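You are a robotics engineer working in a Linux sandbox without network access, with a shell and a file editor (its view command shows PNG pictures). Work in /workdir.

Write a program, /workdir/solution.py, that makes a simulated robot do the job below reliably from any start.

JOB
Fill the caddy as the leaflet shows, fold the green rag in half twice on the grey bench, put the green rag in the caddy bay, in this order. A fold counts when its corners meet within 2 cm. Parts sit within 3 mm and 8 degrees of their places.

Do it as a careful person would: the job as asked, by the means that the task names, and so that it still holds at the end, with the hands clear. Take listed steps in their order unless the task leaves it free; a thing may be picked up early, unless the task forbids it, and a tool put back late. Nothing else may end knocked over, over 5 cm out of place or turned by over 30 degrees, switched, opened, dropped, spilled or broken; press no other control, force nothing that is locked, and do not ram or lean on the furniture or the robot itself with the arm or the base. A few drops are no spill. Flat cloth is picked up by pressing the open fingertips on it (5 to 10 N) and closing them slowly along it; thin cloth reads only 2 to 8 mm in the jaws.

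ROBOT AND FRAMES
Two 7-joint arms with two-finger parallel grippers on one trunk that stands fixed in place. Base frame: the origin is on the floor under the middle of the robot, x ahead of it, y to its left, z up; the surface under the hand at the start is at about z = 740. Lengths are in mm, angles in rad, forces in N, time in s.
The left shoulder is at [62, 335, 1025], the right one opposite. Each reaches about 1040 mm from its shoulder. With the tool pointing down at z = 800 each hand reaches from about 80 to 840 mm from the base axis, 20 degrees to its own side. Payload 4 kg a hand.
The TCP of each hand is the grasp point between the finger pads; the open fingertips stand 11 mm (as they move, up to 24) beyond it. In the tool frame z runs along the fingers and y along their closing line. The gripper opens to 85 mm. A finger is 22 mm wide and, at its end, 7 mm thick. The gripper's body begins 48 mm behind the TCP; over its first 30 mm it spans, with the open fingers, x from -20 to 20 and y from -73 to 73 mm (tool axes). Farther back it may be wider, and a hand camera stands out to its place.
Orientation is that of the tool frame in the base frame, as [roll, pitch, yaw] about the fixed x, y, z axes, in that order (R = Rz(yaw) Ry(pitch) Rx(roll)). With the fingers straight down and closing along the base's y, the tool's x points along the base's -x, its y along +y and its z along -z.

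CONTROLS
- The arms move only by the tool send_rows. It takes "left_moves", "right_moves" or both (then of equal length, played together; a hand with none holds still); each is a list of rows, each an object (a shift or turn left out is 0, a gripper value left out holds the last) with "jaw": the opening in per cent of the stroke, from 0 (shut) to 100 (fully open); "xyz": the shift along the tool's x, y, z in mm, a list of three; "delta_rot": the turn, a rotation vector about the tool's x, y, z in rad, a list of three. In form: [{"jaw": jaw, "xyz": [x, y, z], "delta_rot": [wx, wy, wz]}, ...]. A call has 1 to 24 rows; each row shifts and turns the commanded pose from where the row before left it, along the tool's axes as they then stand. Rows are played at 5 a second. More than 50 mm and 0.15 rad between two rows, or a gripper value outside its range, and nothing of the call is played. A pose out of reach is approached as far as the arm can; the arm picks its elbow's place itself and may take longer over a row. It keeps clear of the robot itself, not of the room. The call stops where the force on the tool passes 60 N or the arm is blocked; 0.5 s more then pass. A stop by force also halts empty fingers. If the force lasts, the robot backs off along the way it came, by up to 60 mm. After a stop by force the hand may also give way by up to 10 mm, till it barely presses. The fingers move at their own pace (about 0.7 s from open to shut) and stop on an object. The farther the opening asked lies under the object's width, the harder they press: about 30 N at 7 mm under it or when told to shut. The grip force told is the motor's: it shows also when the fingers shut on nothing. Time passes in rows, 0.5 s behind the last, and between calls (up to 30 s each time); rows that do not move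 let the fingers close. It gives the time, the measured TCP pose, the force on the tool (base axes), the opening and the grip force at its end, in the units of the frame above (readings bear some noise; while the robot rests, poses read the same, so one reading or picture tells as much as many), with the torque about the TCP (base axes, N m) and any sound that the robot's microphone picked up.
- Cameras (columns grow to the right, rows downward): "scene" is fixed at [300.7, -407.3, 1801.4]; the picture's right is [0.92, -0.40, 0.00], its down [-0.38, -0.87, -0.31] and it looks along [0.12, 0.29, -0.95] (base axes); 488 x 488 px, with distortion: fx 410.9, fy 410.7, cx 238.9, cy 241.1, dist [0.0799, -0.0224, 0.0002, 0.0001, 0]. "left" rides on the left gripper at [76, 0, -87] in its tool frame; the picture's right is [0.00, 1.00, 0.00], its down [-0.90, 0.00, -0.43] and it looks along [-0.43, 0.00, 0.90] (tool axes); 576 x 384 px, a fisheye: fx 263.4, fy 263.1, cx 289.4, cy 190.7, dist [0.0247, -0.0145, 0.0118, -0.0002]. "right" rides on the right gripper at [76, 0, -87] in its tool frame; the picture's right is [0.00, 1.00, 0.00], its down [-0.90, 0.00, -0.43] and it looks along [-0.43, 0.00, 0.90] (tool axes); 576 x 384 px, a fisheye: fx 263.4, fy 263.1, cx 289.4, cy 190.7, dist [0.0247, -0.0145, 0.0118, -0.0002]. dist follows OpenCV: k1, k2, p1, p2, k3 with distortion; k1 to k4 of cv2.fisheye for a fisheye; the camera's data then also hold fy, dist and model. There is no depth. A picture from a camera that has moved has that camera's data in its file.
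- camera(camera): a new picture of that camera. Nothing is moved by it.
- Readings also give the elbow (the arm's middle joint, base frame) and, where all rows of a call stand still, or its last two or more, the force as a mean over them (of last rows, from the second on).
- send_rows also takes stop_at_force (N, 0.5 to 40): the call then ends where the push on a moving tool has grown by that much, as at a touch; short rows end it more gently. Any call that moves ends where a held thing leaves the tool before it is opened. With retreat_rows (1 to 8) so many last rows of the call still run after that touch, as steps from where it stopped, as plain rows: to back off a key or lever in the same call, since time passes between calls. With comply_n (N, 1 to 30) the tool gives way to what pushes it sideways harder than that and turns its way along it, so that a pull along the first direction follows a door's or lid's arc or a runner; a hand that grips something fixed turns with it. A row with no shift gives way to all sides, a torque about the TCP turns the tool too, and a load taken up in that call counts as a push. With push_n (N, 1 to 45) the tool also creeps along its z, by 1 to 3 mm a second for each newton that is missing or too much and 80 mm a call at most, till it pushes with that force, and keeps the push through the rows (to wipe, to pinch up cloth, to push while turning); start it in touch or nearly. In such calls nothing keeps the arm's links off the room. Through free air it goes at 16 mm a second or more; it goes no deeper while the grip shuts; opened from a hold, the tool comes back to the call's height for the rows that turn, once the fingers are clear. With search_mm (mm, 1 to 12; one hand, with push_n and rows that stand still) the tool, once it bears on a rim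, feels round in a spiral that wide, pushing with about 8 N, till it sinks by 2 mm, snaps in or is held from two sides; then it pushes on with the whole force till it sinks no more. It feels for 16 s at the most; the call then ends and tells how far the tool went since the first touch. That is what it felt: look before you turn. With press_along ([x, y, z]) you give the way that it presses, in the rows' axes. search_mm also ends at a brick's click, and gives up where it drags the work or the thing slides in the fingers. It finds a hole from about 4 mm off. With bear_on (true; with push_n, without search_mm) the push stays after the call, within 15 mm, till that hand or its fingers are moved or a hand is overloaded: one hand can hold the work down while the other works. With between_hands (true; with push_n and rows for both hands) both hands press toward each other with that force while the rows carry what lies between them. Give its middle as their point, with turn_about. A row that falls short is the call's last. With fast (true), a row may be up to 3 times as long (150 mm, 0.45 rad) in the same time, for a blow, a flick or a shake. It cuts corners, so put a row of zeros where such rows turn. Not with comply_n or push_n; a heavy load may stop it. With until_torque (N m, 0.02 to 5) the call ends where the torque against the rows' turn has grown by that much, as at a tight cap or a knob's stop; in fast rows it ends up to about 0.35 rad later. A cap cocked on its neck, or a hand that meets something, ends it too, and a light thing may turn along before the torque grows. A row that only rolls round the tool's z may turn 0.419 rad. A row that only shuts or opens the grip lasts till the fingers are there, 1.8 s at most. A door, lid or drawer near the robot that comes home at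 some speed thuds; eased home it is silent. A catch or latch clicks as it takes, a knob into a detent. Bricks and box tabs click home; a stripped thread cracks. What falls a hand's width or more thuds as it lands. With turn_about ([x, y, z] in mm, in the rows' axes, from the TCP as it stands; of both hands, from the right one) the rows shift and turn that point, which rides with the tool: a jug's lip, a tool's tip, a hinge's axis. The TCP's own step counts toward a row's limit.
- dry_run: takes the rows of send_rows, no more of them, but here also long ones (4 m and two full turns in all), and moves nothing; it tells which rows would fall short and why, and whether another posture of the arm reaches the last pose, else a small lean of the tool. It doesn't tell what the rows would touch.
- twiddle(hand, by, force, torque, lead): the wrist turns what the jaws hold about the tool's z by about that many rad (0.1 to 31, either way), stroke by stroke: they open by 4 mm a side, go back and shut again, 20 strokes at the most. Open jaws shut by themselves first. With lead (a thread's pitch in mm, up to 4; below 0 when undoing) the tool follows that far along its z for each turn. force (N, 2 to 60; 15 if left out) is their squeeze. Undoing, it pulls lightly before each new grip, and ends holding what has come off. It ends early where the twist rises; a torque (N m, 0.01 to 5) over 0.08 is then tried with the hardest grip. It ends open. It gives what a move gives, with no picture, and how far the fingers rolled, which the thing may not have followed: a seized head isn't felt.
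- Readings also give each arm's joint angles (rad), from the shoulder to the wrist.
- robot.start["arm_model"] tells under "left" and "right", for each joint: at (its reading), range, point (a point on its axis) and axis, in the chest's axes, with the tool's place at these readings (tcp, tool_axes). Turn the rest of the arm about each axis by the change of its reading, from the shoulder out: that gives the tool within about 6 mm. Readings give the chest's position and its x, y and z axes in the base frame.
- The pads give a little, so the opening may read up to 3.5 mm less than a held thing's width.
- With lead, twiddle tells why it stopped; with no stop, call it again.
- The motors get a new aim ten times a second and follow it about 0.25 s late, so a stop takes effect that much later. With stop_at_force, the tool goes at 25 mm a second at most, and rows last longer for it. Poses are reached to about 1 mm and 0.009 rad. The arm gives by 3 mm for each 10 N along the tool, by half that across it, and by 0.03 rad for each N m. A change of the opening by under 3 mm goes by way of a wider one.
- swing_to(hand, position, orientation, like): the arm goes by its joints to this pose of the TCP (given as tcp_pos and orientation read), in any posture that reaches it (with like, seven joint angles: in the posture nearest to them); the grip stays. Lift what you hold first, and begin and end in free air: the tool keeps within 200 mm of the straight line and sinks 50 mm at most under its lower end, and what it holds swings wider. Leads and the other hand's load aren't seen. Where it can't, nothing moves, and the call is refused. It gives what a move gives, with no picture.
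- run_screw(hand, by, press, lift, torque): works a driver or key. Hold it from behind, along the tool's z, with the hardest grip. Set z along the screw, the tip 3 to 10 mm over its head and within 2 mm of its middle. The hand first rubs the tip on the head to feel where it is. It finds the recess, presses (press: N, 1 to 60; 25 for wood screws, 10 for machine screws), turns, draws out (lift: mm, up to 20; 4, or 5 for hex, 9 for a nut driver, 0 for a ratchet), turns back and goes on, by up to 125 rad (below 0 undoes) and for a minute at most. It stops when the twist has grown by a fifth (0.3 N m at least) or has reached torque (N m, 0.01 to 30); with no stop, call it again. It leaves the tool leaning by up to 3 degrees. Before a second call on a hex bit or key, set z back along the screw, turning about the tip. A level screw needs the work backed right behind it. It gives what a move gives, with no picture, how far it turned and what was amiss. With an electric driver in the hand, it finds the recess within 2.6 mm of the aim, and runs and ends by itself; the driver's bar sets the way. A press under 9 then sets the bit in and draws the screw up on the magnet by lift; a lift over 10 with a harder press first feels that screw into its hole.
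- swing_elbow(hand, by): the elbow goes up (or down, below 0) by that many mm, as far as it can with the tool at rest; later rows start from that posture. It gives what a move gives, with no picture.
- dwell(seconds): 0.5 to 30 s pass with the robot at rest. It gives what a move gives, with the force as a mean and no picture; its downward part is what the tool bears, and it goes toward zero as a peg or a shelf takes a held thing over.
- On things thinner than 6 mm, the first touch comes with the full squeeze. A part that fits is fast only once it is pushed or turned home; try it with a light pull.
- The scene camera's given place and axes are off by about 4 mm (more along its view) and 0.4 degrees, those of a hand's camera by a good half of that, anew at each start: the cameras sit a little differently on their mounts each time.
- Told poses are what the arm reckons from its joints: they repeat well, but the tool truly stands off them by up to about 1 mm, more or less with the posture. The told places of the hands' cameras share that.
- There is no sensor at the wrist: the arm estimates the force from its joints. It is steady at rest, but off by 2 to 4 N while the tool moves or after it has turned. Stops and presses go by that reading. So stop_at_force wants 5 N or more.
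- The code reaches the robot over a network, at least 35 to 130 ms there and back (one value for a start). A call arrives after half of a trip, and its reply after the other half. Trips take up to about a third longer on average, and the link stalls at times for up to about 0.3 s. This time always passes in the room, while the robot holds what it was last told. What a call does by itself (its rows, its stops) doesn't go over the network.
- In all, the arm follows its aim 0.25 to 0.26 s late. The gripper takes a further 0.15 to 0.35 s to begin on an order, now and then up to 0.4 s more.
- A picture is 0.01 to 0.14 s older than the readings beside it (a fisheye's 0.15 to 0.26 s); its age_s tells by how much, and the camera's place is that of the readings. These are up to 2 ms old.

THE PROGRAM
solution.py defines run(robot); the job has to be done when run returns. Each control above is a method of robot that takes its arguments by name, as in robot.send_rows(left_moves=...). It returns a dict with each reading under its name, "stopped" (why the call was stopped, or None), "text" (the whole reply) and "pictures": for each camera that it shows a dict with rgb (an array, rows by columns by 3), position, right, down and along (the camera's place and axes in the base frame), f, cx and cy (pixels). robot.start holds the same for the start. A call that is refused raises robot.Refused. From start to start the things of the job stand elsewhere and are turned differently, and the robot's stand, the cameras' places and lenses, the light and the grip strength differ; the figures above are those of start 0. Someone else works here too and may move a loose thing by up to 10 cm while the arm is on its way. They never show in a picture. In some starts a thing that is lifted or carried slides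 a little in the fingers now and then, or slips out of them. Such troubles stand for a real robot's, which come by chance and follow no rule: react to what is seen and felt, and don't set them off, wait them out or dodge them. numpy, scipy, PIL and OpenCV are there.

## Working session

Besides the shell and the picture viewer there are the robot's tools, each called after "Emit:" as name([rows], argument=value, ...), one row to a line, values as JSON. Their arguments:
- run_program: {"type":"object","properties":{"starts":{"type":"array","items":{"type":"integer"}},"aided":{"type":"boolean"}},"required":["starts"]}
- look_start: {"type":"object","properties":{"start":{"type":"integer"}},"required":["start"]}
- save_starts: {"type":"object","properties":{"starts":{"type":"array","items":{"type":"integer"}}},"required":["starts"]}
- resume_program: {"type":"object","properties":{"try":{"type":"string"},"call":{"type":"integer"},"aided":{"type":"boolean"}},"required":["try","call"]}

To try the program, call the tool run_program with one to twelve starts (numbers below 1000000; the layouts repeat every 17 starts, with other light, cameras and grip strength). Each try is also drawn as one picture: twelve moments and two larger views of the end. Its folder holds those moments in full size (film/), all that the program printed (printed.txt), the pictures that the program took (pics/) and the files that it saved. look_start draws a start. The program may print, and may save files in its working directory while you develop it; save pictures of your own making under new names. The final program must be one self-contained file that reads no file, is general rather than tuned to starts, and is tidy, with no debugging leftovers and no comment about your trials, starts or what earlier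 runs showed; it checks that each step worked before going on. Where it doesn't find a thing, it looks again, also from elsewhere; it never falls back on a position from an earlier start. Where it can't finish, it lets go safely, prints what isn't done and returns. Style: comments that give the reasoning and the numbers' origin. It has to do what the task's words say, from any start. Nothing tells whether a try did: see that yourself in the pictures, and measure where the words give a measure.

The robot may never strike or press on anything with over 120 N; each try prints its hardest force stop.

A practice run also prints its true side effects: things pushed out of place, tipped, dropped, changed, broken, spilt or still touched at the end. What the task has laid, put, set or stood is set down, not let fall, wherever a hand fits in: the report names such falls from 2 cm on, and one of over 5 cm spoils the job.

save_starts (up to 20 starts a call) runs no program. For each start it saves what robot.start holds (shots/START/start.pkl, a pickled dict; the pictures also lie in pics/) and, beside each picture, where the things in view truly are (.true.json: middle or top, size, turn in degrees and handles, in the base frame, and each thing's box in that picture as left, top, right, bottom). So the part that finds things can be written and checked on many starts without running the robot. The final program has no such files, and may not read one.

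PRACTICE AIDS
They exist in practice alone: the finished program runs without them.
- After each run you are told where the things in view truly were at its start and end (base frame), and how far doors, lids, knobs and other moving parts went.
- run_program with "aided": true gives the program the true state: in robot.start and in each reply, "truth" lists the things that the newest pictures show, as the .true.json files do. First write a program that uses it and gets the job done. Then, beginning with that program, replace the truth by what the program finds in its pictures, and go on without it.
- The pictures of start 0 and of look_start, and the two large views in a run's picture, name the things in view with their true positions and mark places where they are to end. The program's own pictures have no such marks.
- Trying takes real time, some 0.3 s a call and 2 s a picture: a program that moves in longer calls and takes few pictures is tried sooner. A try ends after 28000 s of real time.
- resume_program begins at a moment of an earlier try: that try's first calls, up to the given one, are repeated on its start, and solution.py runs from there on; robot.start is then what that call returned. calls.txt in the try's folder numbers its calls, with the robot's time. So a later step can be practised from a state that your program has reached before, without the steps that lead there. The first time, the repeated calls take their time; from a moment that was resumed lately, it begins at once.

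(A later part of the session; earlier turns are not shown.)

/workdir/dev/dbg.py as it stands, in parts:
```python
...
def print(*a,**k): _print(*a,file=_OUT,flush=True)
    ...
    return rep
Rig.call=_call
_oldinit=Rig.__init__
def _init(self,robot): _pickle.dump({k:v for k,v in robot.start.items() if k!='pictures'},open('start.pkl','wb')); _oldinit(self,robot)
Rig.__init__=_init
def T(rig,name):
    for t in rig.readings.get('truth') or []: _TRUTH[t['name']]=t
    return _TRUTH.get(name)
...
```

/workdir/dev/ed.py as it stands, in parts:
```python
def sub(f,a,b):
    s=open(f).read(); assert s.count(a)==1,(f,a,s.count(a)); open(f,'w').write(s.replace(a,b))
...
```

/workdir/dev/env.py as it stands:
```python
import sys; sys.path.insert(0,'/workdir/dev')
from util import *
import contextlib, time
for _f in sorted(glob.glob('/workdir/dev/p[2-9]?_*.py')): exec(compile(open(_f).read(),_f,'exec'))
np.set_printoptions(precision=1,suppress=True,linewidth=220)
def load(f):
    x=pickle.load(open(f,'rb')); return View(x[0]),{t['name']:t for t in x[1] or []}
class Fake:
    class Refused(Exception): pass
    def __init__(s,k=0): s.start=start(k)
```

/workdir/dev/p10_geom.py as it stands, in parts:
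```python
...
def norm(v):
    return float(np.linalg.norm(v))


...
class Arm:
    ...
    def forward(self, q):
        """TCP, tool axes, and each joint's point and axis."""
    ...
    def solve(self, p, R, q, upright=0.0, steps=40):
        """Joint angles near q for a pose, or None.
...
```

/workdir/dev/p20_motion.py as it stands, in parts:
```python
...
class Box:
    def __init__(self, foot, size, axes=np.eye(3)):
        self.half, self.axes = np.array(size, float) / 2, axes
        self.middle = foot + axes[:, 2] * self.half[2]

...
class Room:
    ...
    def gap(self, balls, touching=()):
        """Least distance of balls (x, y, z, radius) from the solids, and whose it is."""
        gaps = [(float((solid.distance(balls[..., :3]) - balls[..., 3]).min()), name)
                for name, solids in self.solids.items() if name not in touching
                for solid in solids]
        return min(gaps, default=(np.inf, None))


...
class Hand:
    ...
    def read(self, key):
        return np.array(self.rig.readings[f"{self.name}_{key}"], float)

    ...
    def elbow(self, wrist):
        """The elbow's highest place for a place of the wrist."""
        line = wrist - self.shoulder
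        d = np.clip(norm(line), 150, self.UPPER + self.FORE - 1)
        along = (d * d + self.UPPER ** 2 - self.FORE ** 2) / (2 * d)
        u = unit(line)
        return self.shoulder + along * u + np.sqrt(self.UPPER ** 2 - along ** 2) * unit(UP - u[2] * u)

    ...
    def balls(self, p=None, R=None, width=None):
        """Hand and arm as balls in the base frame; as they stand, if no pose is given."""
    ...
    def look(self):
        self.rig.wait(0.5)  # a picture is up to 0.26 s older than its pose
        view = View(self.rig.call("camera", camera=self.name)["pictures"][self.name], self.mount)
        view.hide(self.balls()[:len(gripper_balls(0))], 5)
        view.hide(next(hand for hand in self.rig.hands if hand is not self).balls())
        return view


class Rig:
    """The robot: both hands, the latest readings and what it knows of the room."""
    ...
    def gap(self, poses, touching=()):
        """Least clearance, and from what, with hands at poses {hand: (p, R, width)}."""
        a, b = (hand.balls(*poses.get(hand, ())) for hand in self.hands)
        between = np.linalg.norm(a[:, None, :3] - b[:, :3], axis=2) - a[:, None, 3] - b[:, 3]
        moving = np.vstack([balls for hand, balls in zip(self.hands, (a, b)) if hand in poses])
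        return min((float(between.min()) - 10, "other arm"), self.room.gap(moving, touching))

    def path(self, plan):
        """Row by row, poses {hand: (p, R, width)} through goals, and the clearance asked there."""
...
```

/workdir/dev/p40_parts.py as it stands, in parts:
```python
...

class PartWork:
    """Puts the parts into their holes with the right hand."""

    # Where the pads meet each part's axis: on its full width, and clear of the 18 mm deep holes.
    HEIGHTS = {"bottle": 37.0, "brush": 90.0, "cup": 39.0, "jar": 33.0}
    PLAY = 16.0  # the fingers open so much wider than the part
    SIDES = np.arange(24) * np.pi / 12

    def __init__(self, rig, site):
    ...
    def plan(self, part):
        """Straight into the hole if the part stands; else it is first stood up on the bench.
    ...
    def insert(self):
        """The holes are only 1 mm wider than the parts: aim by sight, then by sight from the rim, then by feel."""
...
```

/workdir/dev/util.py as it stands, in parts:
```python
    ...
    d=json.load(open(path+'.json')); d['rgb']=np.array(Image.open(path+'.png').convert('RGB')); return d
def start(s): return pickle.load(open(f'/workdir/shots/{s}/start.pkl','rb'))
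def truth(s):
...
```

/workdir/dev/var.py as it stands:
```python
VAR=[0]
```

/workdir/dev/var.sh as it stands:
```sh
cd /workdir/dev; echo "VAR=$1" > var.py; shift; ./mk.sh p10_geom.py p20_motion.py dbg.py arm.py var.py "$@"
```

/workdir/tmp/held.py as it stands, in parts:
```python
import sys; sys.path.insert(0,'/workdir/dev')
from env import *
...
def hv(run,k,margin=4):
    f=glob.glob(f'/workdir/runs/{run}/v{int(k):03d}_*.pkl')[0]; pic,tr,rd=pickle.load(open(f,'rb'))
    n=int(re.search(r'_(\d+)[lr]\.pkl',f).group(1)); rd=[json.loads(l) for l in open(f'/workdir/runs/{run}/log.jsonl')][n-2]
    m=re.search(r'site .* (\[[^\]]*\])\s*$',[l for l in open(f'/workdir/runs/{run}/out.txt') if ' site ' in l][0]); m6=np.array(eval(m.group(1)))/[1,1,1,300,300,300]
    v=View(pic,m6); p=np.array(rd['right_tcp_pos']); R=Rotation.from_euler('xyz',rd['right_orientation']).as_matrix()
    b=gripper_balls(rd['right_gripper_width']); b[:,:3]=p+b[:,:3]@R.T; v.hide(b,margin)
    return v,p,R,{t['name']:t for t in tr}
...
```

Emit:
run_program(starts=[17,21,29,22], aided=true)

```text
start 17: the program ran to its end; ended at 386 s after 241 calls; force stops 0; side effects: none; picture: runs/041_start17/film.png
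truly, at the start (base frame, mm): paint caddy middle [492.0, -81.0, 757.0], turned -95.0 degrees; orange dropper bottle middle [410.0, -421.0, 787.0], turned -20.0 degrees; brown dropper bottle middle [363.0, -315.0, 779.0], turned 171.0 degrees; grey dropper bottle middle [343.0, -450.0, 779.0], turned -26.0 degrees; yellow pigment jar middle [598.0, -497.0, 761.0], turned -53.0 degrees; white rinsing cup middle [408.0, -501.0, 772.0], turned 14.0 degrees; red stippling brush middle [460.0, -385.0, 818.0], turned -90.0 degrees; green rag middle [520.0, 229.0, 759.0], its own corners [[514.0, 293.0, 763.0], [443.0, 257.0, 745.0], [611.0, 113.0, 741.0], [623.0, 260.0, 741.0]], 35% lying open; grey bench top [725.0, -20.0, 740.0], turned -90.0 degrees; caddy bay top [487.0, -143.0, 746.0], turned -95.0 degrees; bottle board middle [465.0, -385.0, 753.0], turned -90.0 degrees; paint caddy leaflet middle [811.0, -142.0, 873.0], turned -83.0 degrees
truly, at the end (base frame, mm): paint caddy middle [492.0, -81.0, 757.0], turned -95.0 degrees; orange dropper bottle middle [438.0, 60.0, 785.0], turned 70.0 degrees; brown dropper bottle middle [504.0, 55.0, 785.0], turned -69.0 degrees; grey dropper bottle middle [570.0, 49.0, 785.0], turned 124.0 degrees; yellow pigment jar middle [451.0, 1.0, 767.0], turned -53.0 degrees; white rinsing cup middle [547.0, -8.0, 774.0], turned -91.0 degrees; red stippling brush middle [493.0, -25.0, 816.0], turned 23.0 degrees; green rag middle [520.0, 229.0, 759.0], its own corners [[514.0, 293.0, 763.0], [443.0, 257.0, 745.0], [611.0, 113.0, 741.0], [623.0, 260.0, 741.0]], 35% lying open; grey bench top [725.0, -20.0, 740.0], turned -90.0 degrees; caddy bay top [487.0, -143.0, 746.0], turned -95.0 degrees; paint caddy leaflet middle [811.0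, -142.0, 873.0], turned -83.0 degrees; bottle board middle [464.0, -384.0, 753.0], turned -90.0 degrees

start 21: the program ran to its end; ended at 362 s after 209 calls; force stops 0; side effects: none; picture: runs/041_start21/film.png
truly, at the start (base frame, mm): paint caddy middle [414.0, -33.0, 757.0], turned 79.0 degrees; orange dropper bottle middle [464.0, -411.0, 779.0], turned 81.0 degrees; brown dropper bottle middle [418.0, -601.0, 779.0], turned -125.0 degrees; grey dropper bottle middle [543.0, -604.0, 779.0], turned 169.0 degrees; yellow pigment jar middle [254.0, -303.0, 758.0], turned 90.0 degrees; white rinsing cup middle [488.0, -343.0, 768.0], turned -117.0 degrees; red stippling brush middle [358.0, -353.0, 818.0], turned -87.0 degrees; green rag middle [429.0, 209.0, 768.0], its own corners [[410.0, 240.0, 741.0], [353.0, 148.0, 742.0], [389.0, 221.0, 813.0], [519.0, 241.0, 742.0]], 20% lying open; grey bench top [625.0, -20.0, 740.0], turned -90.0 degrees; caddy bay top [426.0, 28.0, 746.0], turned 79.0 degrees; paint caddy leaflet middle [701.0, -119.0, 873.0], turned -96.0 degrees; bottle board middle [363.0, -353.0, 753.0], turned -87.0 degrees
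truly, at the end (base frame, mm): paint caddy middle [414.0, -33.0, 757.0], turned 79.0 degrees; orange dropper bottle middle [455.0, -179.0, 785.0], turned 111.0 degrees; brown dropper bottle middle [389.0, -166.0, 785.0], turned 160.0 degrees; grey dropper bottle middle [324.0, -154.0, 785.0], turned 139.0 degrees; yellow pigment jar middle [254.0, -303.0, 758.0], turned 90.0 degrees; white rinsing cup middle [352.0, -101.0, 774.0], turned -40.0 degrees; red stippling brush middle [345.0, -66.0, 769.0], turned 79.0 degrees; green rag middle [429.0, 209.0, 768.0], its own corners [[410.0, 240.0, 741.0], [353.0, 148.0, 742.0], [389.0, 221.0, 813.0], [519.0, 241.0, 742.0]], 20% lying open; grey bench top [625.0, -20.0, 740.0], turned -90.0 degrees; caddy bay top [426.0, 28.0, 746.0], turned 79.0 degrees; bottle board middle [363.0, -353.0, 753.0], turned -87.0 degrees

start 29: the program ran to its end; ended at 338 s after 216 calls; force stops 0; side effects: none; picture: runs/041_start29/film.png
truly, at the start (base frame, mm): paint caddy middle [489.0, -94.0, 757.0], turned 72.0 degrees; orange dropper bottle middle [444.0, -558.0, 779.0], turned -46.0 degrees; brown dropper bottle middle [427.0, -359.0, 787.0], turned 166.0 degrees; grey dropper bottle middle [579.0, -421.0, 752.0], turned -98.0 degrees; yellow pigment jar middle [354.0, -342.0, 761.0], turned -113.0 degrees; white rinsing cup middle [654.0, -600.0, 768.0], turned 24.0 degrees; red stippling brush middle [469.0, -410.0, 818.0], turned -94.0 degrees; green rag middle [503.0, 232.0, 765.0], its own corners [[511.0, 268.0, 762.0], [406.0, 253.0, 744.0], [456.0, 277.0, 788.0], [608.0, 265.0, 741.0]], 21% lying open; caddy bay top [508.0, -35.0, 746.0], turned 72.0 degrees; bottle board middle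 [474.0, -410.0, 753.0], turned -94.0 degrees; paint caddy leaflet middle [779.0, -157.0, 873.0], turned -92.0 degrees
truly, at the end (base frame, mm): paint caddy middle [489.0, -94.0, 757.0], turned 72.0 degrees; orange dropper bottle middle [444.0, -558.0, 779.0], turned -46.0 degrees; brown dropper bottle middle [426.0, -359.0, 787.0], turned 166.0 degrees; grey dropper bottle middle [579.0, -426.0, 752.0], turned -99.0 degrees; yellow pigment jar middle [354.0, -342.0, 761.0], turned -113.0 degrees; white rinsing cup middle [654.0, -600.0, 768.0], turned 24.0 degrees; red stippling brush middle [468.0, -410.0, 818.0], turned -94.0 degrees; green rag middle [503.0, 232.0, 765.0], its own corners [[511.0, 268.0, 762.0], [406.0, 253.0, 744.0], [456.0, 277.0, 788.0], [608.0, 265.0, 741.0]], 21% lying open; caddy bay top [508.0, -35.0, 746.0], turned 72.0 degrees; paint caddy leaflet middle [779.0, -157.0, 873.0], turned -92.0 degrees; bottle board middle [473.0, -410.0, 753.0], turned -94.0 degrees

start 22: the program ran to its end; ended at 544 s after 321 calls; force stops 0; side effects: none; picture: runs/041_start22/film.png
truly, at the start (base frame, mm): paint caddy middle [495.0, -194.0, 757.0], turned 78.0 degrees; orange dropper bottle middle [393.0, -491.0, 779.0], turned -88.0 degrees; brown dropper bottle middle [427.0, -538.0, 779.0], turned -67.0 degrees; grey dropper bottle middle [628.0, -422.0, 779.0], turned 55.0 degrees; yellow pigment jar middle [418.0, -622.0, 761.0], turned 23.0 degrees; white rinsing cup middle [444.0, -706.0, 768.0], turned 161.0 degrees; red stippling brush middle [572.0, -613.0, 818.0], turned -90.0 degrees; green rag middle [534.0, 106.0, 768.0], its own corners [[560.0, 150.0, 744.0], [464.0, 121.0, 741.0], [493.0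, 109.0, 788.0], [656.0, 127.0, 741.0]], 21% lying open; caddy bay top [508.0, -134.0, 746.0], turned 78.0 degrees; bottle board middle [577.0, -613.0, 753.0], turned -90.0 degrees
truly, at the end (base frame, mm): paint caddy middle [494.0, -194.0, 757.0], turned 78.0 degrees; orange dropper bottle middle [530.0, -341.0, 785.0], turned -43.0 degrees; brown dropper bottle middle [465.0, -327.0, 785.0], turned 53.0 degrees; grey dropper bottle middle [402.0, -314.0, 785.0], turned -140.0 degrees; yellow pigment jar middle [525.0, -281.0, 767.0], turned 160.0 degrees; white rinsing cup middle [432.0, -260.0, 774.0], turned 87.0 degrees; red stippling brush middle [493.0, -246.0, 816.0], turned -90.0 degrees; green rag middle [534.0, 106.0, 768.0], its own corners [[560.0, 150.0, 744.0], [464.0, 121.0, 741.0], [493.0, 109.0, 788.0], [656.0, 127.0, 741.0]], 21% lying open; grey bench top [775.0, -170.0, 740.0], turned -90.0 degrees; caddy bay top [507.0, -133.0, 746.0], turned 78.0 degrees; paint caddy leaflet middle [813.0, -254.0, 873.0], turned -79.0 degrees
```

```bash
cd /workdir/runs; for s in 17 21 29 22; do echo == $s; cat 041_start$s/out.txt; done
```

```text
== 17
[37 v10 t=72] site 304 604 -639 cad [0.6,-0.7] -0.0 [-2.3,0.8,-1.3,1.8,-1.6,0.7]
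[49 v14 t=85] found gre 0.49 [1,1,0] 0/0 bro 0.68 [0,0,0] 0/0 ora 0.67 [0,1,0] 0/0 bru 0.58 [0,0,12] 0/0 cup 0.87 [0,1,-1] 13/13 jar 0.74 [0,0,0] 0/0
[49 v14 t=85] plan grey bottle lean -0.00 d11 side -2.9 None
[53 v15 t=104]  check 0.48 [0,1,0] 0/0
[58 v16 t=111]  check 0.51 [1,0,0] 0/0
[65 v17 t=121]  held 0.36 0.36 w24.8 [0.8,-0.0,50.5] > [0.7,0.5,49.7] [-0.1,-0.0] err [0,0,1] 0/0 cad [-0.1,-0.4] -0.1
[68 v17 t=128]  creep True [0.1,0.2,-17.0] [-1,0,-1]
[72 v18 t=132]  seated True 0.42 [0,-1,1] 0/0
[72 v18 t=132] plan brown bottle lean -0.00 d11 side -2.4 None
[75 v19 t=138]  check 0.69 [0,0,0] 0/0
[80 v20 t=144]  check 0.54 [0,0,0] 0/0
[87 v21 t=154]  held 0.41 0.42 w24.8 [-0.0,-0.0,49.1] > [-0.4,0.4,48.6] [-0.1,-0.0] err [0,0,1] 0/0 cad [-0.4,-0.5] -0.1
[90 v21 t=161]  creep True [-0.4,0.3,-17.3] [1,-2,0]
[94 v22 t=165]  seated True 0.52 [-1,-1,1] 0/0
[94 v22 t=165] plan orange bottle lean -0.00 d11 side -1.8 None
[97 v23 t=171]  check 0.61 [0,0,0] 0/0
[102 v24 t=178]  check 0.33 [0,1,0] 0/0
[109 v25 t=188]  held 0.44 0.44 w24.8 [-0.4,0.0,49.2] > [-0.3,0.4,48.7] [-0.2,0.0] err [-1,0,1] 0/0 cad [-0.2,-0.3] -0.0
[112 v25 t=194]  creep True [0.1,-0.3,-17.3] [0,0,0]
[116 v26 t=198]  seated True 0.50 [0,-1,1] 0/0
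[116 v26 t=198] plan brush lean -0.00 d11 side -2.3 None
[119 v27 t=204]  check 0.52 [0,0,12] 0/0
[124 v28 t=210]  check 0.27 [0,0,12] 0/0
[131 v29 t=220]  held 0.38 0.51 w9.1 [-0.1,-0.0,103.8] > [1.0,0.2,109.9] [-0.8,-0.0] err [0,0,5] 1/0 cad [-0.0,-0.3] -0.1
[134 v29 t=226]  creep True [-0.1,0.4,-12.9] [0,0,0]
[138 v30 t=230]  seated True 0.49 [0,0,6] 0/0
[138 v30 t=230] plan cup lean -0.00 d11 side -2.9 ('[464,-549,740]', '[0.0,0.0,1.0]')
[142 v31 t=238]  check 0.90 [-1,0,1] 12/13
[147 v32 t=244]  check 0.52 [0,0,1] 12/13
[152 v33 t=251]  held 0.57 0.56 w42.7 [-0.6,0.0,45.7] > [-0.7,0.3,45.6] [0.3,0.8] err [0,1,0] 1/0 cad [-0.0,-0.3] -0.1
[155 v33 t=255]  creep True [-82.8,-540.3,-22.7] [0,0,0]
[170 v37 t=276] found cup 0.82 [1,0,0] 0/0 jar 0.74 [1,0,0] 0/0
[170 v37 t=276] plan cup lean -0.00 d11 side 1.8 None
[174 v38 t=284]  check 0.91 [1,0,0] 0/0
[179 v39 t=290]  check 0.78 [1,0,0] 0/0
[186 v40 t=301]  held 0.56 0.59 w43.0 [0.7,0.0,50.6] > [0.8,-0.0,49.2] [0.3,-0.0] err [1,0,1] 0/0 cad [-0.1,-0.1] -0.1
[189 v40 t=307]  creep True [0.2,-0.4,-16.3] [0,1,0]
[193 v41 t=311]  seated True 0.79 [0,0,2] 0/0
[193 v41 t=311] plan jar lean -0.00 d11 side -0.3 None
[196 v42 t=316]  check 0.82 [0,0,0] 0/0
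[201 v43 t=321]  check 0.84 [0,0,0] 0/0
trying again: the caddy is not where it was
[218 v46 t=354]  creep True [-0.8,0.6,-17.8] [-1,0,0]
[241 v53 t=386] TROUBLE the caddy is not in view
== 21
[37 v10 t=76] site 206 603 -644 cad [0.0,-0.6] 0.2 [-0.5,0.3,-0.5,0.2,0.4,-0.4]
[49 v14 t=90] found gre 0.55 [0,0,0] 0/0 bro 0.79 [0,1,0] 0/0 ora 0.77 [0,1,0] 0/0 bru 0.73 [1,0,0] 0/0 cup 0.68 [0,1,0] 0/0 jar 0.77 [1,0,-1] 88/90
[49 v14 t=90] plan grey bottle lean 0.30 d11 side 1.0 None
[52 v15 t=109]  check 0.54 [0,0,0] 0/0
[57 v16 t=116]  check 0.36 [0,0,0] 0/0
[64 v17 t=126]  held 0.33 0.33 w24.8 [10.4,0.0,47.1] > [10.4,-0.1,46.9] [-0.1,-0.0] err [-1,0,0] 0/0 cad [0.6,0.2] 0.2
[66 v17 t=131]  creep True [-0.2,0.1,-17.7] [-1,1,0]
[70 v18 t=135]  seated True 0.51 [0,0,0] 0/0
[70 v18 t=135] plan brown bottle lean 0.30 d11 side 1.0 None
[73 v19 t=143]  check 0.73 [0,1,0] 0/0
[78 v20 t=149]  check 0.56 [0,0,0] 0/0
[85 v21 t=158]  held 0.42 0.42 w24.8 [11.1,-0.0,48.1] > [10.6,-0.2,48.2] [0.1,0.1] err [-1,0,0] 0/0 cad [0.4,0.5] 0.3
[88 v21 t=164]  creep True [0.1,0.5,-18.1] [0,2,0]
[92 v22 t=169]  seated True 0.68 [0,0,0] 0/0
[92 v22 t=169] plan orange bottle lean -0.00 d11 side -2.1 None
[95 v23 t=174]  check 0.65 [0,1,0] 0/0
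[100 v24 t=181]  check 0.49 [0,1,0] 0/0
[106 v25 t=188]  held 0.40 0.40 w24.8 [-0.1,-0.0,49.7] > [0.0,0.2,49.4] [-0.2,0.0] err [0,0,1] 0/1 cad [0.4,0.6] 0.3
[108 v25 t=194]  creep True [0.6,0.3,-17.7] [1,-1,-2]
[112 v26 t=198]  seated True 0.47 [0,1,0] 0/0
[112 v26 t=198] plan brush lean -0.00 d11 side -2.4 None
[115 v27 t=202]  check 0.54 [2,2,1] 0/0
[120 v28 t=209]  check 0.54 [-3,-3,1] 0/0
[128 v29 t=220]  held 0.29 0.49 w9.2 [1.5,0.0,103.2] > [-7.7,-0.0,114.8] [6.8,-0.0] err [4,-1,-12] 7/0 cad [0.4,0.4] 0.3
[131 v29 t=226]  creep True [-0.4,-0.6,-12.1] [-1,0,2]
[135 v30 t=230]  seated True 0.29 [66,-6,53] 0/90
[135 v30 t=230] plan cup lean -0.00 d11 side -2.4 None
[138 v31 t=237]  check 0.85 [0,1,0] 0/0
[143 v32 t=243]  check 0.60 [0,1,0] 0/0
[160 v35 t=281]  held 0.48 0.52 w43.5 [-0.5,0.0,50.1] > [-0.2,-0.2,48.8] [0.6,0.0] err [0,0,1] 0/0 cad [0.4,0.7] 0.4
[163 v35 t=284]  creep True [2.3,1.9,8.2] [-1,0,5]
[165 v36 t=285]  held 0.01 0.17 w44.0 [-0.2,-0.2,48.8] > [13.1,-0.2,56.0] [-14.8,-0.0] err [4,-6,-8] 15/4 cad [0.4,0.8] 0.3
[169 v36 t=290]  creep True [0.1,-0.1,0.1] [0,0,1]
  !170 STOP stopped in row 3 (right hand): it sank and bears again, or is held from two sides; the commanded pose is now the measured one
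  !170 ['the right tool went since the first touch: [-3.9, -0.6, -8.1]']
[172 v37 t=300]  held 0.05 0.31 w43.5 [13.1,-0.2,56.0] > [-5.0,-0.2,51.2] [11.4,-0.0] err [-3,5,-1] 12/19 cad [0.4,0.9] 0.4
[176 v37 t=305]  creep True [-0.5,0.7,-3.7] [1,1,-1]
  !177 STOP stopped in row 3 (right hand): it sank and bears again, or is held from two sides; the commanded pose is now the measured one
  !177 ['the right tool went since the first touch: [-1.7, 2.4, -14.2]']
[181 v38 t=314]  seated True 0.74 [-1,4,0] 1/0
trying again: the hand finds no room to move the jar
[193 v42 t=330] found jar 0.73 [1,0,-1] 90/90
trying again: the hand finds no room to move the jar
[205 v46 t=351] found jar 0.77 [1,0,-1] 88/90
trying again: the hand finds no room to move the jar
  !209 STOP stopped in row 6 (right hand): the arm was blocked (upper arm on something outside); the commanded pose is now the measured one
  !209 ['the right upper arm leant on something, up to 23 N: ']
[209 v47 t=362] TROUBLE stopped in row 6 (right hand): the arm was blocked (upper arm on something outside); the commanded pose is now the measured one
== 29
[36 v10 t=72] site 306 554 -691 cad [-0.5,0.1] 0.2 [0.7,1.7,-5.6,1.3,-0.9,-1.3]
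[48 v14 t=85] found gre 0.64 [0,0,0] 88/90 bro 0.70 [0,0,0] 0/0 ora 0.81 [0,0,0] 0/0 bru 0.72 [0,0,0] 0/0 cup 0.79 [0,0,0] 0/0 jar 0.80 [0,0,0] 0/0
[48 v14 t=85] plan grey bottle lean -1.05 d7 side -0.1 ('[616,-361,740]', '[0.0,0.0,1.0]')
[51 v15 t=99]  check 0.70 [1,0,1] 90/90
[56 v16 t=103]  check 0.51 [0,0,1] 90/90
trying again: the right hand finds no way to [ 616. -375.  821.]
  !62 STOP stopped in row 1 (right hand): the held thing left the tool; the commanded pose is now the measured one
[62 v16 t=111]  creep True [156.9,-210.9,41.0] [-1,1,0]
[76 v20 t=127] found gre 0.66 [0,0,-1] 88/90 bro 0.72 [0,0,0] 0/0 ora 0.79 [0,0,0] 0/0 bru 0.61 [0,-1,11] 1/0 cup 0.79 [0,-1,0] 0/0 jar 0.74 [0,1,0] 0/0
[76 v20 t=127] plan grey bottle lean -1.05 d7 side -0.1 ('[616,-361,740]', '[0.0,0.0,1.0]')
[79 v21 t=137]  check 0.68 [0,0,0] 90/90
[84 v22 t=142]  check 0.50 [-1,0,0] 90/90
trying again: the right hand finds no way to [ 616. -376.  820.]
[90 v22 t=154]  creep True [154.4,-210.6,-11.1] [-3,0,1]
[104 v26 t=170] found gre 0.64 [0,0,0] 89/90 bro 0.67 [0,0,0] 0/0 ora 0.80 [0,0,0] 0/0 bru 0.59 [0,0,13] 0/0 cup 0.79 [0,0,0] 0/0 jar 0.77 [0,0,0] 0/0
[104 v26 t=170] plan grey bottle lean -1.05 d7 side -0.1 ('[616,-361,740]', '[0.0,0.0,1.0]')
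[107 v27 t=179]  check 0.68 [1,0,0] 90/90
[112 v28 t=184]  check 0.50 [0,0,0] 90/90
trying again: the right hand finds no way to [ 616. -375.  820.]
[118 v28 t=195]  creep True [154.9,-214.0,-10.9] [-1,1,3]
[132 v32 t=211] found gre 0.64 [0,-1,0] 88/90 bro 0.70 [0,0,0] 0/0 ora 0.79 [0,0,0] 0/0 bru 0.55 [0,0,12] 0/0 cup 0.79 [0,0,0] 0/0 jar 0.73 [0,0,0] 0/0
[132 v32 t=211] plan grey bottle lean -1.05 d7 side -0.1 ('[616,-361,740]', '[0.0,0.0,1.0]')
[135 v33 t=221]  check 0.67 [0,-1,0] 90/90
[140 v34 t=225]  check 0.48 [-1,-1,0] 90/90
trying again: the right hand finds no way to [ 616. -376.  821.]
[146 v34 t=237]  creep True [155.0,-215.4,-11.1] [0,1,2]
[160 v38 t=254] found gre 0.63 [0,0,0] 87/90 bro 0.70 [-1,0,0] 0/0 ora 0.80 [0,0,0] 0/0 bru 0.61 [-1,0,12] 0/0 cup 0.79 [0,0,0] 0/0 jar 0.75 [0,0,0] 0/0
[160 v38 t=254] plan grey bottle lean -1.05 d7 side -0.1 ('[616,-361,740]', '[0.0,0.0,1.0]')
[163 v39 t=262]  check 0.69 [0,0,0] 90/90
[168 v40 t=267]  check 0.49 [0,0,0] 90/90
trying again: the right hand finds no way to [ 616. -375.  821.]
[174 v40 t=278]  creep True [156.3,-212.0,-10.3] [2,2,2]
[188 v44 t=295] found gre 0.63 [0,-1,0] 88/90 bro 0.69 [-1,0,0] 0/0 ora 0.79 [0,-1,0] 0/0 bru 0.56 [-1,0,11] 0/0 cup 0.79 [0,0,0] 0/0 jar 0.75 [0,0,0] 0/0
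[188 v44 t=295] plan grey bottle lean -1.05 d7 side -0.1 ('[616,-361,740]', '[0.0,0.0,1.0]')
[191 v45 t=305]  check 0.68 [0,-1,0] 90/90
[196 v46 t=310]  check 0.51 [0,-1,0] 90/90
trying again: the right hand finds no way to [ 616. -376.  820.]
[202 v46 t=322]  creep True [156.3,-215.4,-11.0] [0,1,1]
[216 v50 t=338] found gre 0.64 [0,0,0] 89/90 bro 0.69 [0,0,0] 0/0 ora 0.80 [0,0,0] 0/0 bru 0.60 [0,-1,12] 0/0 cup 0.80 [0,0,0] 0/0 jar 0.75 [0,0,0] 0/0
[216 v50 t=338] TROUBLE the grey bottle is not in its hole
== 22
[36 v10 t=72] site 355 453 -796 cad [-0.6,-1.4] 0.1 [-1.0,1.4,-3.2,-0.0,-0.7,0.8]
[48 v14 t=85] found gre 0.40 [0,2,8] 0/0 bro 0.77 [0,0,0] 0/0 ora 0.72 [0,0,0] 0/0 bru 0.73 [0,0,0] 0/0 cup 0.83 [0,0,0] 0/0 jar 0.83 [0,-1,0] 0/0
[54 v16 t=112] found gre 0.44 [-244,-323,-20] 83/0
[54 v16 t=112] plan grey bottle lean 1.35 d7 side -0.1 ('[493,-468,752]', '[0.6,0.8,0.0]')
trying again: the grey bottle is not where it was
[71 v21 t=141] found gre 0.32 [-1,0,0] 0/0 bro 0.80 [0,0,0] 0/0 ora 0.57 [0,0,0] 0/0 bru 0.73 [0,0,0] 0/0 cup 0.78 [0,0,0] 0/0 jar 0.83 [0,-1,0] 0/0
[77 v23 t=166] found gre 0.43 [-1,0,0] 0/0
[77 v23 t=166] plan grey bottle lean -0.00 d11 side -0.3 None
[80 v24 t=176]  check 0.41 [-1,1,0] 0/0
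[85 v25 t=182]  check 0.32 [-1,0,0] 0/0
[93 v26 t=193]  held 0.45 0.45 w24.8 [-0.7,-0.0,49.4] > [-0.3,-0.1,49.4] [-0.3,0.0] err [0,0,0] 0/0 cad [-0.5,-0.3] 0.2
[96 v26 t=199]  creep True [0.3,-0.4,-17.8] [1,1,2]
[100 v27 t=203]  seated True 0.51 [0,1,0] 0/0
[100 v27 t=203] plan brown bottle lean -0.00 d11 side 1.8 None
[103 v28 t=207]  check 0.74 [0,-1,0] 0/0
[108 v29 t=214]  check 0.77 [0,0,0] 0/0
[116 v30 t=227]  held 0.39 0.40 w24.8 [-0.8,0.0,49.5] > [-0.2,0.5,49.2] [-0.3,-0.0] err [-1,1,0] 0/0 cad [-0.8,-0.4] 0.1
[118 v30 t=232]  creep True [-0.5,0.2,-17.7] [1,1,-1]
[122 v31 t=237]  seated True 0.53 [0,1,0] 0/0
[122 v31 t=237] plan orange bottle lean -0.00 d11 side -2.9 None
[125 v32 t=240]  check 0.65 [0,0,0] 0/0
[129 v33 t=246]  check 0.51 [0,0,0] 0/0
[136 v34 t=254]  held 0.30 0.31 w24.5 [-0.7,0.0,49.4] > [-0.0,0.4,49.4] [-0.5,-0.0] err [-1,1,0] 1/0 cad [-0.7,-0.3] 0.1
[138 v34 t=259]  creep True [-0.2,0.0,-18.0] [0,-1,-1]
[142 v35 t=263]  seated True 0.50 [0,0,0] 0/0
[142 v35 t=263] plan brush lean -0.00 d11 side -0.3 None
[145 v36 t=270]  check 0.55 [-2,1,1] 0/0
[150 v37 t=276]  check 0.48 [-3,1,0] 0/0
[157 v38 t=284]  held 0.37 0.64 w9.3 [0.2,0.0,103.4] > [2.7,0.1,109.5] [-1.7,0.0] err [-4,1,-6] 2/0 cad [-0.7,-0.7] 0.3
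[160 v38 t=291]  creep True [-0.4,-0.0,-19.8] [-1,0,1]
[164 v39 t=295]  seated True 0.42 [-5,0,-2] 0/3
[164 v39 t=295] plan cup lean -0.00 d11 side -0.3 None
[167 v40 t=300]  check 0.75 [0,0,0] 0/0
[172 v41 t=306]  check 0.35 [0,0,0] 0/0
[183 v43 t=328]  held 0.66 0.65 w43.1 [0.5,0.0,50.4] > [0.7,0.4,49.6] [1.0,0.0] err [0,0,1] 1/0 cad [-0.9,-0.3] 0.2
[186 v43 t=334]  creep True [0.9,0.7,-17.2] [0,-1,1]
[190 v44 t=338]  seated True 0.78 [-1,1,1] 0/0
[190 v44 t=338] plan jar lean -0.00 d11 side -2.6 None
[193 v45 t=343]  check 0.81 [-1,0,0] 0/0
[197 v46 t=347]  check 0.81 [0,0,0] 0/0
trying again: the right hand finds no way to [ 526. -281.  838.]
[212 v47 t=392]  creep True [-2.3,160.6,-17.8] [2,1,0]
[226 v51 t=410] found jar 0.61 [-2,1,0] 12/0
[226 v51 t=410] plan jar lean -0.00 d11 side -1.3 ('[635,-286,740]', '[0.0,0.0,1.0]')
[229 v52 t=420]  check 0.47 [-1,-1,2] 0/0
[233 v53 t=425]  check 0.56 [0,-1,2] 0/0
[240 v54 t=434]  held 0.73 0.74 w36.0 [0.5,0.0,36.8] > [-0.5,0.0,37.5] [2.9,-0.0] err [0,0,1] 3/0 cad [-1.1,-0.7] 0.2
[243 v54 t=438]  creep True [110.1,-5.2,-22.2] [-1,0,-2]
[257 v58 t=456] found jar 0.69 [-1,0,0] 0/0
[257 v58 t=456] plan jar lean -0.00 d11 side -0.3 None
[260 v59 t=461]  check 0.72 [-1,0,0] 0/0
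trying again: the fingers met something beside the jar
[277 v63 t=481] found jar 0.70 [-2,0,0] 0/0
[277 v63 t=481] plan jar lean -0.00 d11 side -0.3 None
[280 v64 t=486]  check 0.71 [-1,0,0] 0/0
[285 v65 t=491]  check 0.73 [-2,0,0] 0/0
[297 v67 t=512]  held 0.17 0.46 w36.0 [1.1,-0.0,45.2] > [5.2,-0.5,42.8] [-8.8,0.0] err [1,0,1] 9/0 cad [-0.5,-0.4] 0.2
[300 v67 t=516]  creep True [0.0,-1.4,-1.9] [2,-2,-1]
trying again: the caddy is not where it was
[304 v68 t=522]  creep True [-0.8,-1.4,-1.8] [1,-3,2]
[318 v72 t=541] found jar 0.46 [-2,-2,2] 0/0
[321 v73 t=544] DONE
```

```bash
cd /workdir/dev; cat > replay.py <<'E'
"""replay a run's log against the current code: ns=replay('041_start21',call) stops before that call"""
import sys,os,json,glob,pickle,re,numpy as np
sys.path.insert(0,'/workdir/dev'); import util
class Stop(BaseException): pass
class Robot:
    class Refused(Exception): pass
    def __init__(s,run,until):
        s.d='/workdir/runs/'+run; s.log=[json.loads(l) for l in open(s.d+'/log.jsonl')]; s.i=0; s.until=until
        if os.path.exists(s.d+'/start.pkl'): s.start=pickle.load(open(s.d+'/start.pkl','rb'))
        else: s.start=util.start(0); s.start.update({k:v for k,v in s.log[0].items() if k.startswith('chest')})
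    def step(s,control,**a):
        if control in('dwell','camera'):
            while s.i<len(s.log) and s.log[s.i]['control']!=control: s.i+=1
        elif s.i<len(s.log) and s.log[s.i]['control'] in('dwell','camera') and s.i: s.i-=1
        if s.i>=len(s.log) or s.log[s.i]['n']>=s.until: s.args=(control,a); raise Stop
        r=dict(s.log[s.i]); s.i+=1; r['pictures']={}; r['text']=''; r.setdefault('stopped',None); s.ns['_N'][0]=r['n']-0
        if control=='camera':
            f=glob.glob(f"{s.d}/v*_{r['n']}{a['camera'][0]}.pkl")[0]; r['pictures'][a['camera']]=pickle.load(open(f,'rb'))[0]; s.ns['_K'][0]=int(os.path.basename(f)[1:4])
        return r
    def __getattr__(s,k): return lambda **a: s.step(k,**a)
HOOK='''
import traceback as _tb
np.set_printoptions(precision=1,suppress=True,linewidth=200)
_N=[0]; _K=[0]; _TRUTH={}; VAR=[0]; OBJ={}
'''
def replay(run,until,files,quiet=True,patch=None):
    ns={}
    src=lambda f: open('/workdir/dev/'+f).read()
    for f in ('p10_geom.py','p20_motion.py'): exec(compile(src(f),'/workdir/dev/'+f,'exec'),ns)
    d=src('dbg.py'); exec(HOOK+d[d.index('def T(rig'):],ns)
    if quiet: ns['print']=lambda *a,**k: None
    for f in files: exec(compile(src(f),'/workdir/dev/'+f,'exec'),ns)
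    for c in('Rig','Site','PartWork','RagWork'):
        if c in ns: ns['hook'](ns[c],'__init__',before=lambda s,*a,c=c,**k: ns['OBJ'].__setitem__(c,s))
    ns['hook'](ns['Rig'],'call',lambda s,r,*a,**k: ns['T'](s,''))
    r=Robot(run,until); r.ns=ns; ns['ROBOT']=r
    if patch: patch(ns)
    try: ns['run'](r)
    except Stop: pass
    return ns
PARTS='p30_sight.py p35_things.py p38_site.py p40_parts.py dbg_parts.py t_parts.py'.split()
E
python3 - <<'E'
exec(open('/workdir/dev/ed.py').read())
sub('/workdir/dev/dbg.py','Rig.call=_call\n','''Rig.call=_call
_oldinit=Rig.__init__
def _init(self,robot): _pickle.dump({k:v for k,v in robot.start.items() if k!='pictures'},open('start.pkl','wb')); _oldinit(self,robot)
Rig.__init__=_init
''')
E
cd ../tmp; cat > r1.py <<'E'
import sys; sys.path.insert(0,'/workdir/dev')
from replay import *
def patch(ns):
    old=ns['Rig'].rows
    def rows(s,plan,touching=()):
        try: return old(s,plan,touching)
        except ns['Blocked'] as e:
            if ns['_N'][0]>=int(sys.argv[2])-1 and len(LOG)<24:
                h=next(iter(plan)); 
                for k,(poses,c) in enumerate(s.path(plan)):
                    g=s.gap(poses,touching)
                    if g[0]<(c or -0.01): break
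                b=h.balls(*poses[h]); i=np.argmin([s.room.gap(x[None],touching)[0] for x in b])
                LOG.append(1); print('blocked',k,c,round(g[0],1),g[1],poses[h][0].round(),'ball',i,'of',len(b),[int(x.p[2]) for x in plan[h]])
            raise
    ns['Rig'].rows=rows
LOG=[]
ns=replay(sys.argv[1],int(sys.argv[2])+1,PARTS,patch=patch)
E
export OMP_NUM_THREADS=1; python3 r1.py 041_start29 60 & python3 r1.py 041_start22 201 > o2.txt; wait; echo; cat o2.txt; python3 - <<'E'
import json
for l in open('/workdir/runs/041_start21/log.jsonl'):
    r=json.loads(l)
    if r['n']>=182 and r['control']=='send_rows': print(r['n'],r.get('right_tcp_pos'),r.get('right_orientation'),r.get('right_joint angles'),r['right_elbow'])
E
```

```text
blocked 16 12 5.0 wall [ 614. -378.  821.] ball 56 of 84 [820, 820, 820]
blocked 18 12 5.0 wall [ 614. -378.  856.] ball 56 of 84 [855, 855, 820]
blocked 19 12 5.0 wall [ 614. -378.  901.] ball 56 of 84 [900, 900, 820]
blocked 19 12 5.0 wall [ 614. -378.  948.] ball 56 of 84 [905, 950, 820]
blocked 19 12 5.0 wall [ 614. -378. 1004.] ball 56 of 84 [905, 1010, 820]
blocked 2 12 -0.3 leaflet [ 594. -350.  821.] ball 57 of 84 [820, 820, 820, 820, 820]
blocked 6 12 10.8 leaflet [ 601. -279.  856.] ball 57 of 84 [855, 855, 855, 855, 820]
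blocked 27 12 -1.5 wall [ 616. -375.  901.] ball 56 of 84 [900, 900, 900, 900, 820]
blocked 27 12 -1.5 wall [ 616. -375.  951.] ball 56 of 84 [905, 905, 950, 950, 820]
blocked 27 12 -1.5 wall [ 616. -375. 1011.] ball 56 of 84 [905, 905, 1010, 1010, 820]
blocked 17 3 -1.5 wall [ 616. -375.  821.] ball 56 of 84 [820, 820, 820]
blocked 19 3 -1.5 wall [ 616. -375.  856.] ball 56 of 84 [855, 855, 820]
blocked 20 3 -1.5 wall [ 616. -375.  901.] ball 56 of 84 [900, 900, 820]
blocked 20 3 -1.5 wall [ 616. -375.  951.] ball 56 of 84 [905, 950, 820]
blocked 20 3 -1.5 wall [ 616. -375. 1011.] ball 56 of 84 [905, 1010, 820]
blocked 2 3 -0.3 leaflet [ 594. -350.  821.] ball 57 of 84 [820, 820, 820, 820, 820]
blocked 26 3 -1.5 wall [ 616. -375.  856.] ball 56 of 84 [855, 855, 855, 855, 820]
blocked 27 3 -1.5 wall [ 616. -375.  901.] ball 56 of 84 [900, 900, 900, 900, 820]
blocked 27 3 -1.5 wall [ 616. -375.  951.] ball 56 of 84 [905, 905, 950, 950, 820]
blocked 27 3 -1.5 wall [ 616. -375. 1011.] ball 56 of 84 [905, 905, 1010, 1010, 820]

182 [280.8, -202.1, 1060.3] [3.142, 0.002, 0.0] [0.433, -0.119, -0.073, 1.922, -0.01, 1.34, -0.504] [16.9, -356.1, 1443.0]
185 [281.0, -464.4, 1061.9] [3.14, -0.004, 0.003] [0.126, -0.159, 0.574, 1.93, 0.089, 1.344, 0.426] [-2.1, -344.0, 1441.1]
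188 [482.2, -463.8, 1060.7] [3.141, 0.002, -0.005] [0.106, 0.349, 0.604, 1.436, -0.197, 1.421, 0.496] [206.9, -321.1, 1419.0]
191 [509.5, -161.7, 1061.0] [-3.141, -0.002, 0.004] [0.644, 0.424, 0.463, 1.302, -0.185, 1.457, -0.194] [203.9, -229.1, 1407.1]
194 [281.4, -202.6, 1061.8] [3.14, 0.0, 0.002] [0.869, -0.136, 0.302, 1.929, 0.042, 1.344, -0.579] [29.0, -376.0, 1442.0]
197 [279.4, -464.0, 1060.3] [3.141, 0.002, 0.0] [0.756, -0.319, 0.984, 1.943, 0.269, 1.388, 0.155] [-26.9, -422.9, 1426.1]
200 [481.4, -465.0, 1060.6] [-3.14, 0.002, -0.003] [0.419, 0.489, 1.183, 1.447, -0.45, 1.508, 0.747] [249.0, -256.0, 1394.1]
203 [511.5, -161.7, 1061.9] [-3.141, 0.002, -0.003] [0.993, 0.593, 1.18, 1.304, -0.543, 1.587, 0.103] [198.8, -133.9, 1370.0]
206 [280.9, -203.6, 1060.3] [-3.14, -0.002, 0.0] [1.749, -0.3, 0.937, 1.95, 0.246, 1.377, -0.881] [88.9, -446.0, 1427.9]
209 [281.2, -353.6, 1060.9] [3.14, 0.0, 0.002] [1.548, -0.646, 0.873, 2.009, 0.48, 1.583, -0.78] [62.1, -578.9, 1363.9]
```

```bash
cd /workdir/tmp; export OMP_NUM_THREADS=1; cat > el.py <<'E'
import sys; sys.path.insert(0,'/workdir/dev')
from env import *
rig=Rig(Fake())
for run in sys.argv[1:]:
    out=[]
    for l in open(f'/workdir/runs/{run}/log.jsonl'):
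        r=json.loads(l)
        if r['control']=='dwell':
            rig.readings.update(r); h=rig.right; out.append(int(norm(h.read('elbow')-h.elbow(h.p-h.WRIST*h.R[:,2]))))
    print(run,out)
E
python3 el.py 041_start17 041_start21 041_start22 041_start29; python3 - <<'E'
import json
for l in open('/workdir/runs/041_start22/log.jsonl'):
    r=json.loads(l)
    if (197<r['n']<213 or 260<r['n']<266) and r['control']!='camera': print(r['n'],r['control'],r['clock'],r.get('right_tcp_pos'),r.get('right_orientation'),r['right_force'],r['right_gripper_width'],r['args'],(r['stopped'] or '')[:70])
E
sed -i 's/int(sys.argv\[2\])+1/int(sys.argv[2])+3/' r1.py; python3 r1.py 041_start22 203
```

```text
041_start17 [50, 50, 17, 16, 55, 53, 39, 162, 51, 51, 23, 23, 62, 59, 2, 3, 84, 82, 16, 16, 102, 98, 35, 32, 109, 107, 21, 26, 110, 102, 15, 19, 7, 14, 14, 38, 36, 108, 105, 1, 0, 3, 3, 18, 13, 16, 0, 7, 27, 20, 17, 11, 26]
041_start21 [48, 48, 51, 2, 23, 36, 22, 100, 24, 24, 48, 3, 11, 24, 37, 35, 52, 53, 24, 18, 14, 12, 70, 69, 50, 49, 39, 63, 20, 21, 101, 100, 76, 14, 18, 17, 59, 15, 5, 41, 56, 47, 17, 123, 136, 146, 110]
041_start22 [6, 7, 2, 13, 9, 9, 21, 20, 7, 7, 2, 21, 14, 19, 62, 14, 48, 2, 23, 16, 20, 68, 13, 33, 33, 86, 82, 62, 62, 122, 119, 137, 136, 111, 108, 35, 40, 30, 27, 46, 44, 4, 37, 39, 95, 95, 2, 5, 26, 18, 22, 90, 65, 17, 5, 26, 18, 23, 45, 14, 47, 30, 39, 67, 72, 44, 112, 94, 23, 62, 44, 50, 38]
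041_start29 [55, 55, 21, 30, 55, 54, 33, 139, 45, 45, 18, 29, 51, 53, 48, 45, 15, 15, 32, 32, 27, 25, 9, 4, 15, 17, 11, 12, 4, 4, 8, 3, 9, 8, 1, 11, 22, 17, 24, 20, 1, 18, 39, 36, 37, 32, 3, 27, 55, 50]
198 send_rows 347.9 [418.4, -622.8, 785.2] [3.138, -0.004, -2.613] [-2.0, -0.5, 1.3] 52.4 {} 
199 send_rows 348.6 [418.4, -622.1, 784.8] [3.14, 0.005, -2.618] [-2.5, -1.8, 0.5] 52.4 {} 
200 send_rows 350.5 [418.3, -622.0, 784.3] [3.138, 0.003, -2.616] [-1.2, 1.2, 0.7] 35.6 {} 
201 send_rows 351.6 [417.9, -621.7, 813.4] [3.138, 0.003, -2.616] [-3.0, -1.7, -3.2] 35.6 {} 
202 send_rows 353.7 [418.1, -621.2, 842.5] [3.138, 0.003, -2.616] [-0.7, -1.5, -1.2] 35.6 {} 
203 send_rows 359.3 [496.9, -238.6, 1080.0] [-3.14, -0.002, -0.623] [-2.8, -2.4, -0.6] 35.6 {} 
204 send_rows 361.0 [522.2, -119.0, 1079.3] [3.14, -0.003, 0.0] [-1.4, -2.7, -2.3] 35.6 {} 
205 dwell 362.1 [522.1, -119.4, 1079.5] [3.14, -0.003, -0.001] [-1.7, -1.7, -1.0] 35.6 {'seconds': 0.5} 
207 send_rows 366.6 [522.2, -119.4, 1105.4] [3.14, -0.003, -0.001] [-1.8, -0.9, -4.1] 35.6 {} 
208 send_rows 373.6 [522.5, -119.6, 1032.6] [3.14, -0.003, -0.001] [-0.7, -0.4, 4.7] 35.6 {'stop_at_force': 6.0} 
209 send_rows 378.9 [522.9, -120.1, 960.9] [3.14, -0.003, -0.001] [2.9, -0.8, -1.5] 35.6 {'stop_at_force': 6.0} 
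210 send_rows 384.2 [522.5, -120.3, 888.7] [3.14, -0.003, -0.001] [-1.1, 1.5, -0.4] 35.6 {'stop_at_force': 6.0} 
211 send_rows 389.6 [522.8, -120.4, 816.4] [3.14, -0.003, -0.001] [-3.4, -1.2, -1.2] 35.6 {'stop_at_force': 6.0} 
212 send_rows 392.5 [522.7, -120.4, 790.5] [3.14, -0.003, -0.001] [1.6, 1.3, 0.0] 35.6 {'stop_at_force': 6.0} stopped in row 12 (right hand): the force on the tool changed by as mu
261 send_rows 461.8 [633.3, -286.7, 827.1] [3.142, 0.005, -0.265] [-2.2, 0.5, 0.3] 52.4 {} 
262 send_rows 462.5 [634.3, -285.8, 827.2] [3.138, -0.002, -0.257] [-3.1, -0.2, -2.1] 52.4 {} 
263 send_rows 463.6 [635.0, -285.8, 822.0] [3.138, -0.002, -0.257] [3.6, -1.9, 0.6] 52.4 {'stop_at_force': 6.0} stopped in row 3 (right hand): the force on the tool changed by as muc
264 send_rows 464.8 [634.9, -285.9, 821.9] [-3.136, -0.005, -0.257] [4.5, 0.2, 0.6] 48.4 {} 
265 send_rows 465.7 [634.7, -285.7, 839.6] [-3.136, -0.007, -0.257] [0.8, 0.1, -0.6] 48.4 {} 
```

```bash
cd /workdir/tmp; export OMP_NUM_THREADS=1; sed -i 's/patch=patch)/patch=patch,quiet=len(sys.argv)<4)/' r1.py; python3 r1.py 041_start22 201 v | tail -32 | cut -c1-170 &
cat > r2.py <<'E'
import sys; sys.path.insert(0,'/workdir/dev')
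from replay import *
def patch(ns):
    Rig=ns['Rig']; old=Rig.go
    def go(s,plan,touching=(),**o):
        s.rows(plan,touching); h=next(iter(plan)); q=h.q; e0=h.read('elbow')-h.elbow(h.p-h.WRIST*h.R[:,2])
        for poses,c in s.path(plan):
            q2=h.arm.solve(*poses[h][:2],q); q=q if q2 is None else q2
        p0=h.p; r=old(s,plan,touching,**o)
        if ns['norm'](h.p-p0)>100:
            e=h.read('elbow'); OUT.append((int(ns['norm'](e-h.elbow(h.p-h.WRIST*h.R[:,2]))),int(ns['norm'](e-h.arm.forward(q)[2][3]))))
        return r
    Rig.go=go
OUT=[]
ns=replay(sys.argv[1],400,PARTS,patch=patch); print(OUT)
E
python3 r2.py 041_start21 > o2.txt; wait; cat o2.txt
```

```text
[36 v10 t=72] site 355 453 -796 cad [-0.6,-1.4] 0.1 [-1.0,1.4,-3.2,-0.0,-0.7,0.8]
[48 v14 t=85] found gre 0.40 [0,2,8] 0/0 bro 0.77 [0,0,0] 0/0 ora 0.72 [0,0,0] 0/0 bru 0.73 [0,0,0] 0/0 cup 0.83 [0,0,0] 0/0 jar 0.83 [0,-1,0] 0/0
[54 v16 t=112] found gre 0.44 [-244,-323,-20] 83/0
[54 v16 t=112] plan grey bottle lean 1.35 d7 side -0.1 ('[493,-468,752]', '[0.6,0.8,0.0]')
trying again: the grey bottle is not where it was
[71 v21 t=141] found gre 0.32 [-1,0,0] 0/0 bro 0.80 [0,0,0] 0/0 ora 0.57 [0,0,0] 0/0 bru 0.73 [0,0,0] 0/0 cup 0.78 [0,0,0] 0/0 jar 0.83 [0,-1,0] 0/0
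[77 v23 t=166] found gre 0.43 [-1,0,0] 0/0
[77 v23 t=166] plan grey bottle lean -0.00 d11 side -0.3 None
[80 v24 t=176]  check 0.41 [-1,1,0] 0/0
[85 v25 t=182]  check 0.32 [-1,0,0] 0/0
[93 v26 t=193]  held 0.45 0.45 w24.8 [-0.7,-0.0,49.4] > [-0.3,-0.1,49.4] [-0.3,0.0] err [0,0,0] 0/0 cad [-0.5,-0.3] 0.2
trying again: a move fell short
[98 v26 t=202] TROUBLE a move fell short
[(4, 10), (51, 1), (2, 1), (23, 2), (36, 3), (22, 0), (101, 6), (24, 3), (64, 2), (24, 2), (19, 2), (48, 5), (3, 1), (10, 3), (25, 1), (37, 1), (53, 0), (24, 2), (14, 0), (70, 21), (49, 9), (40, 11), (19, 19), (100, 15)]
```

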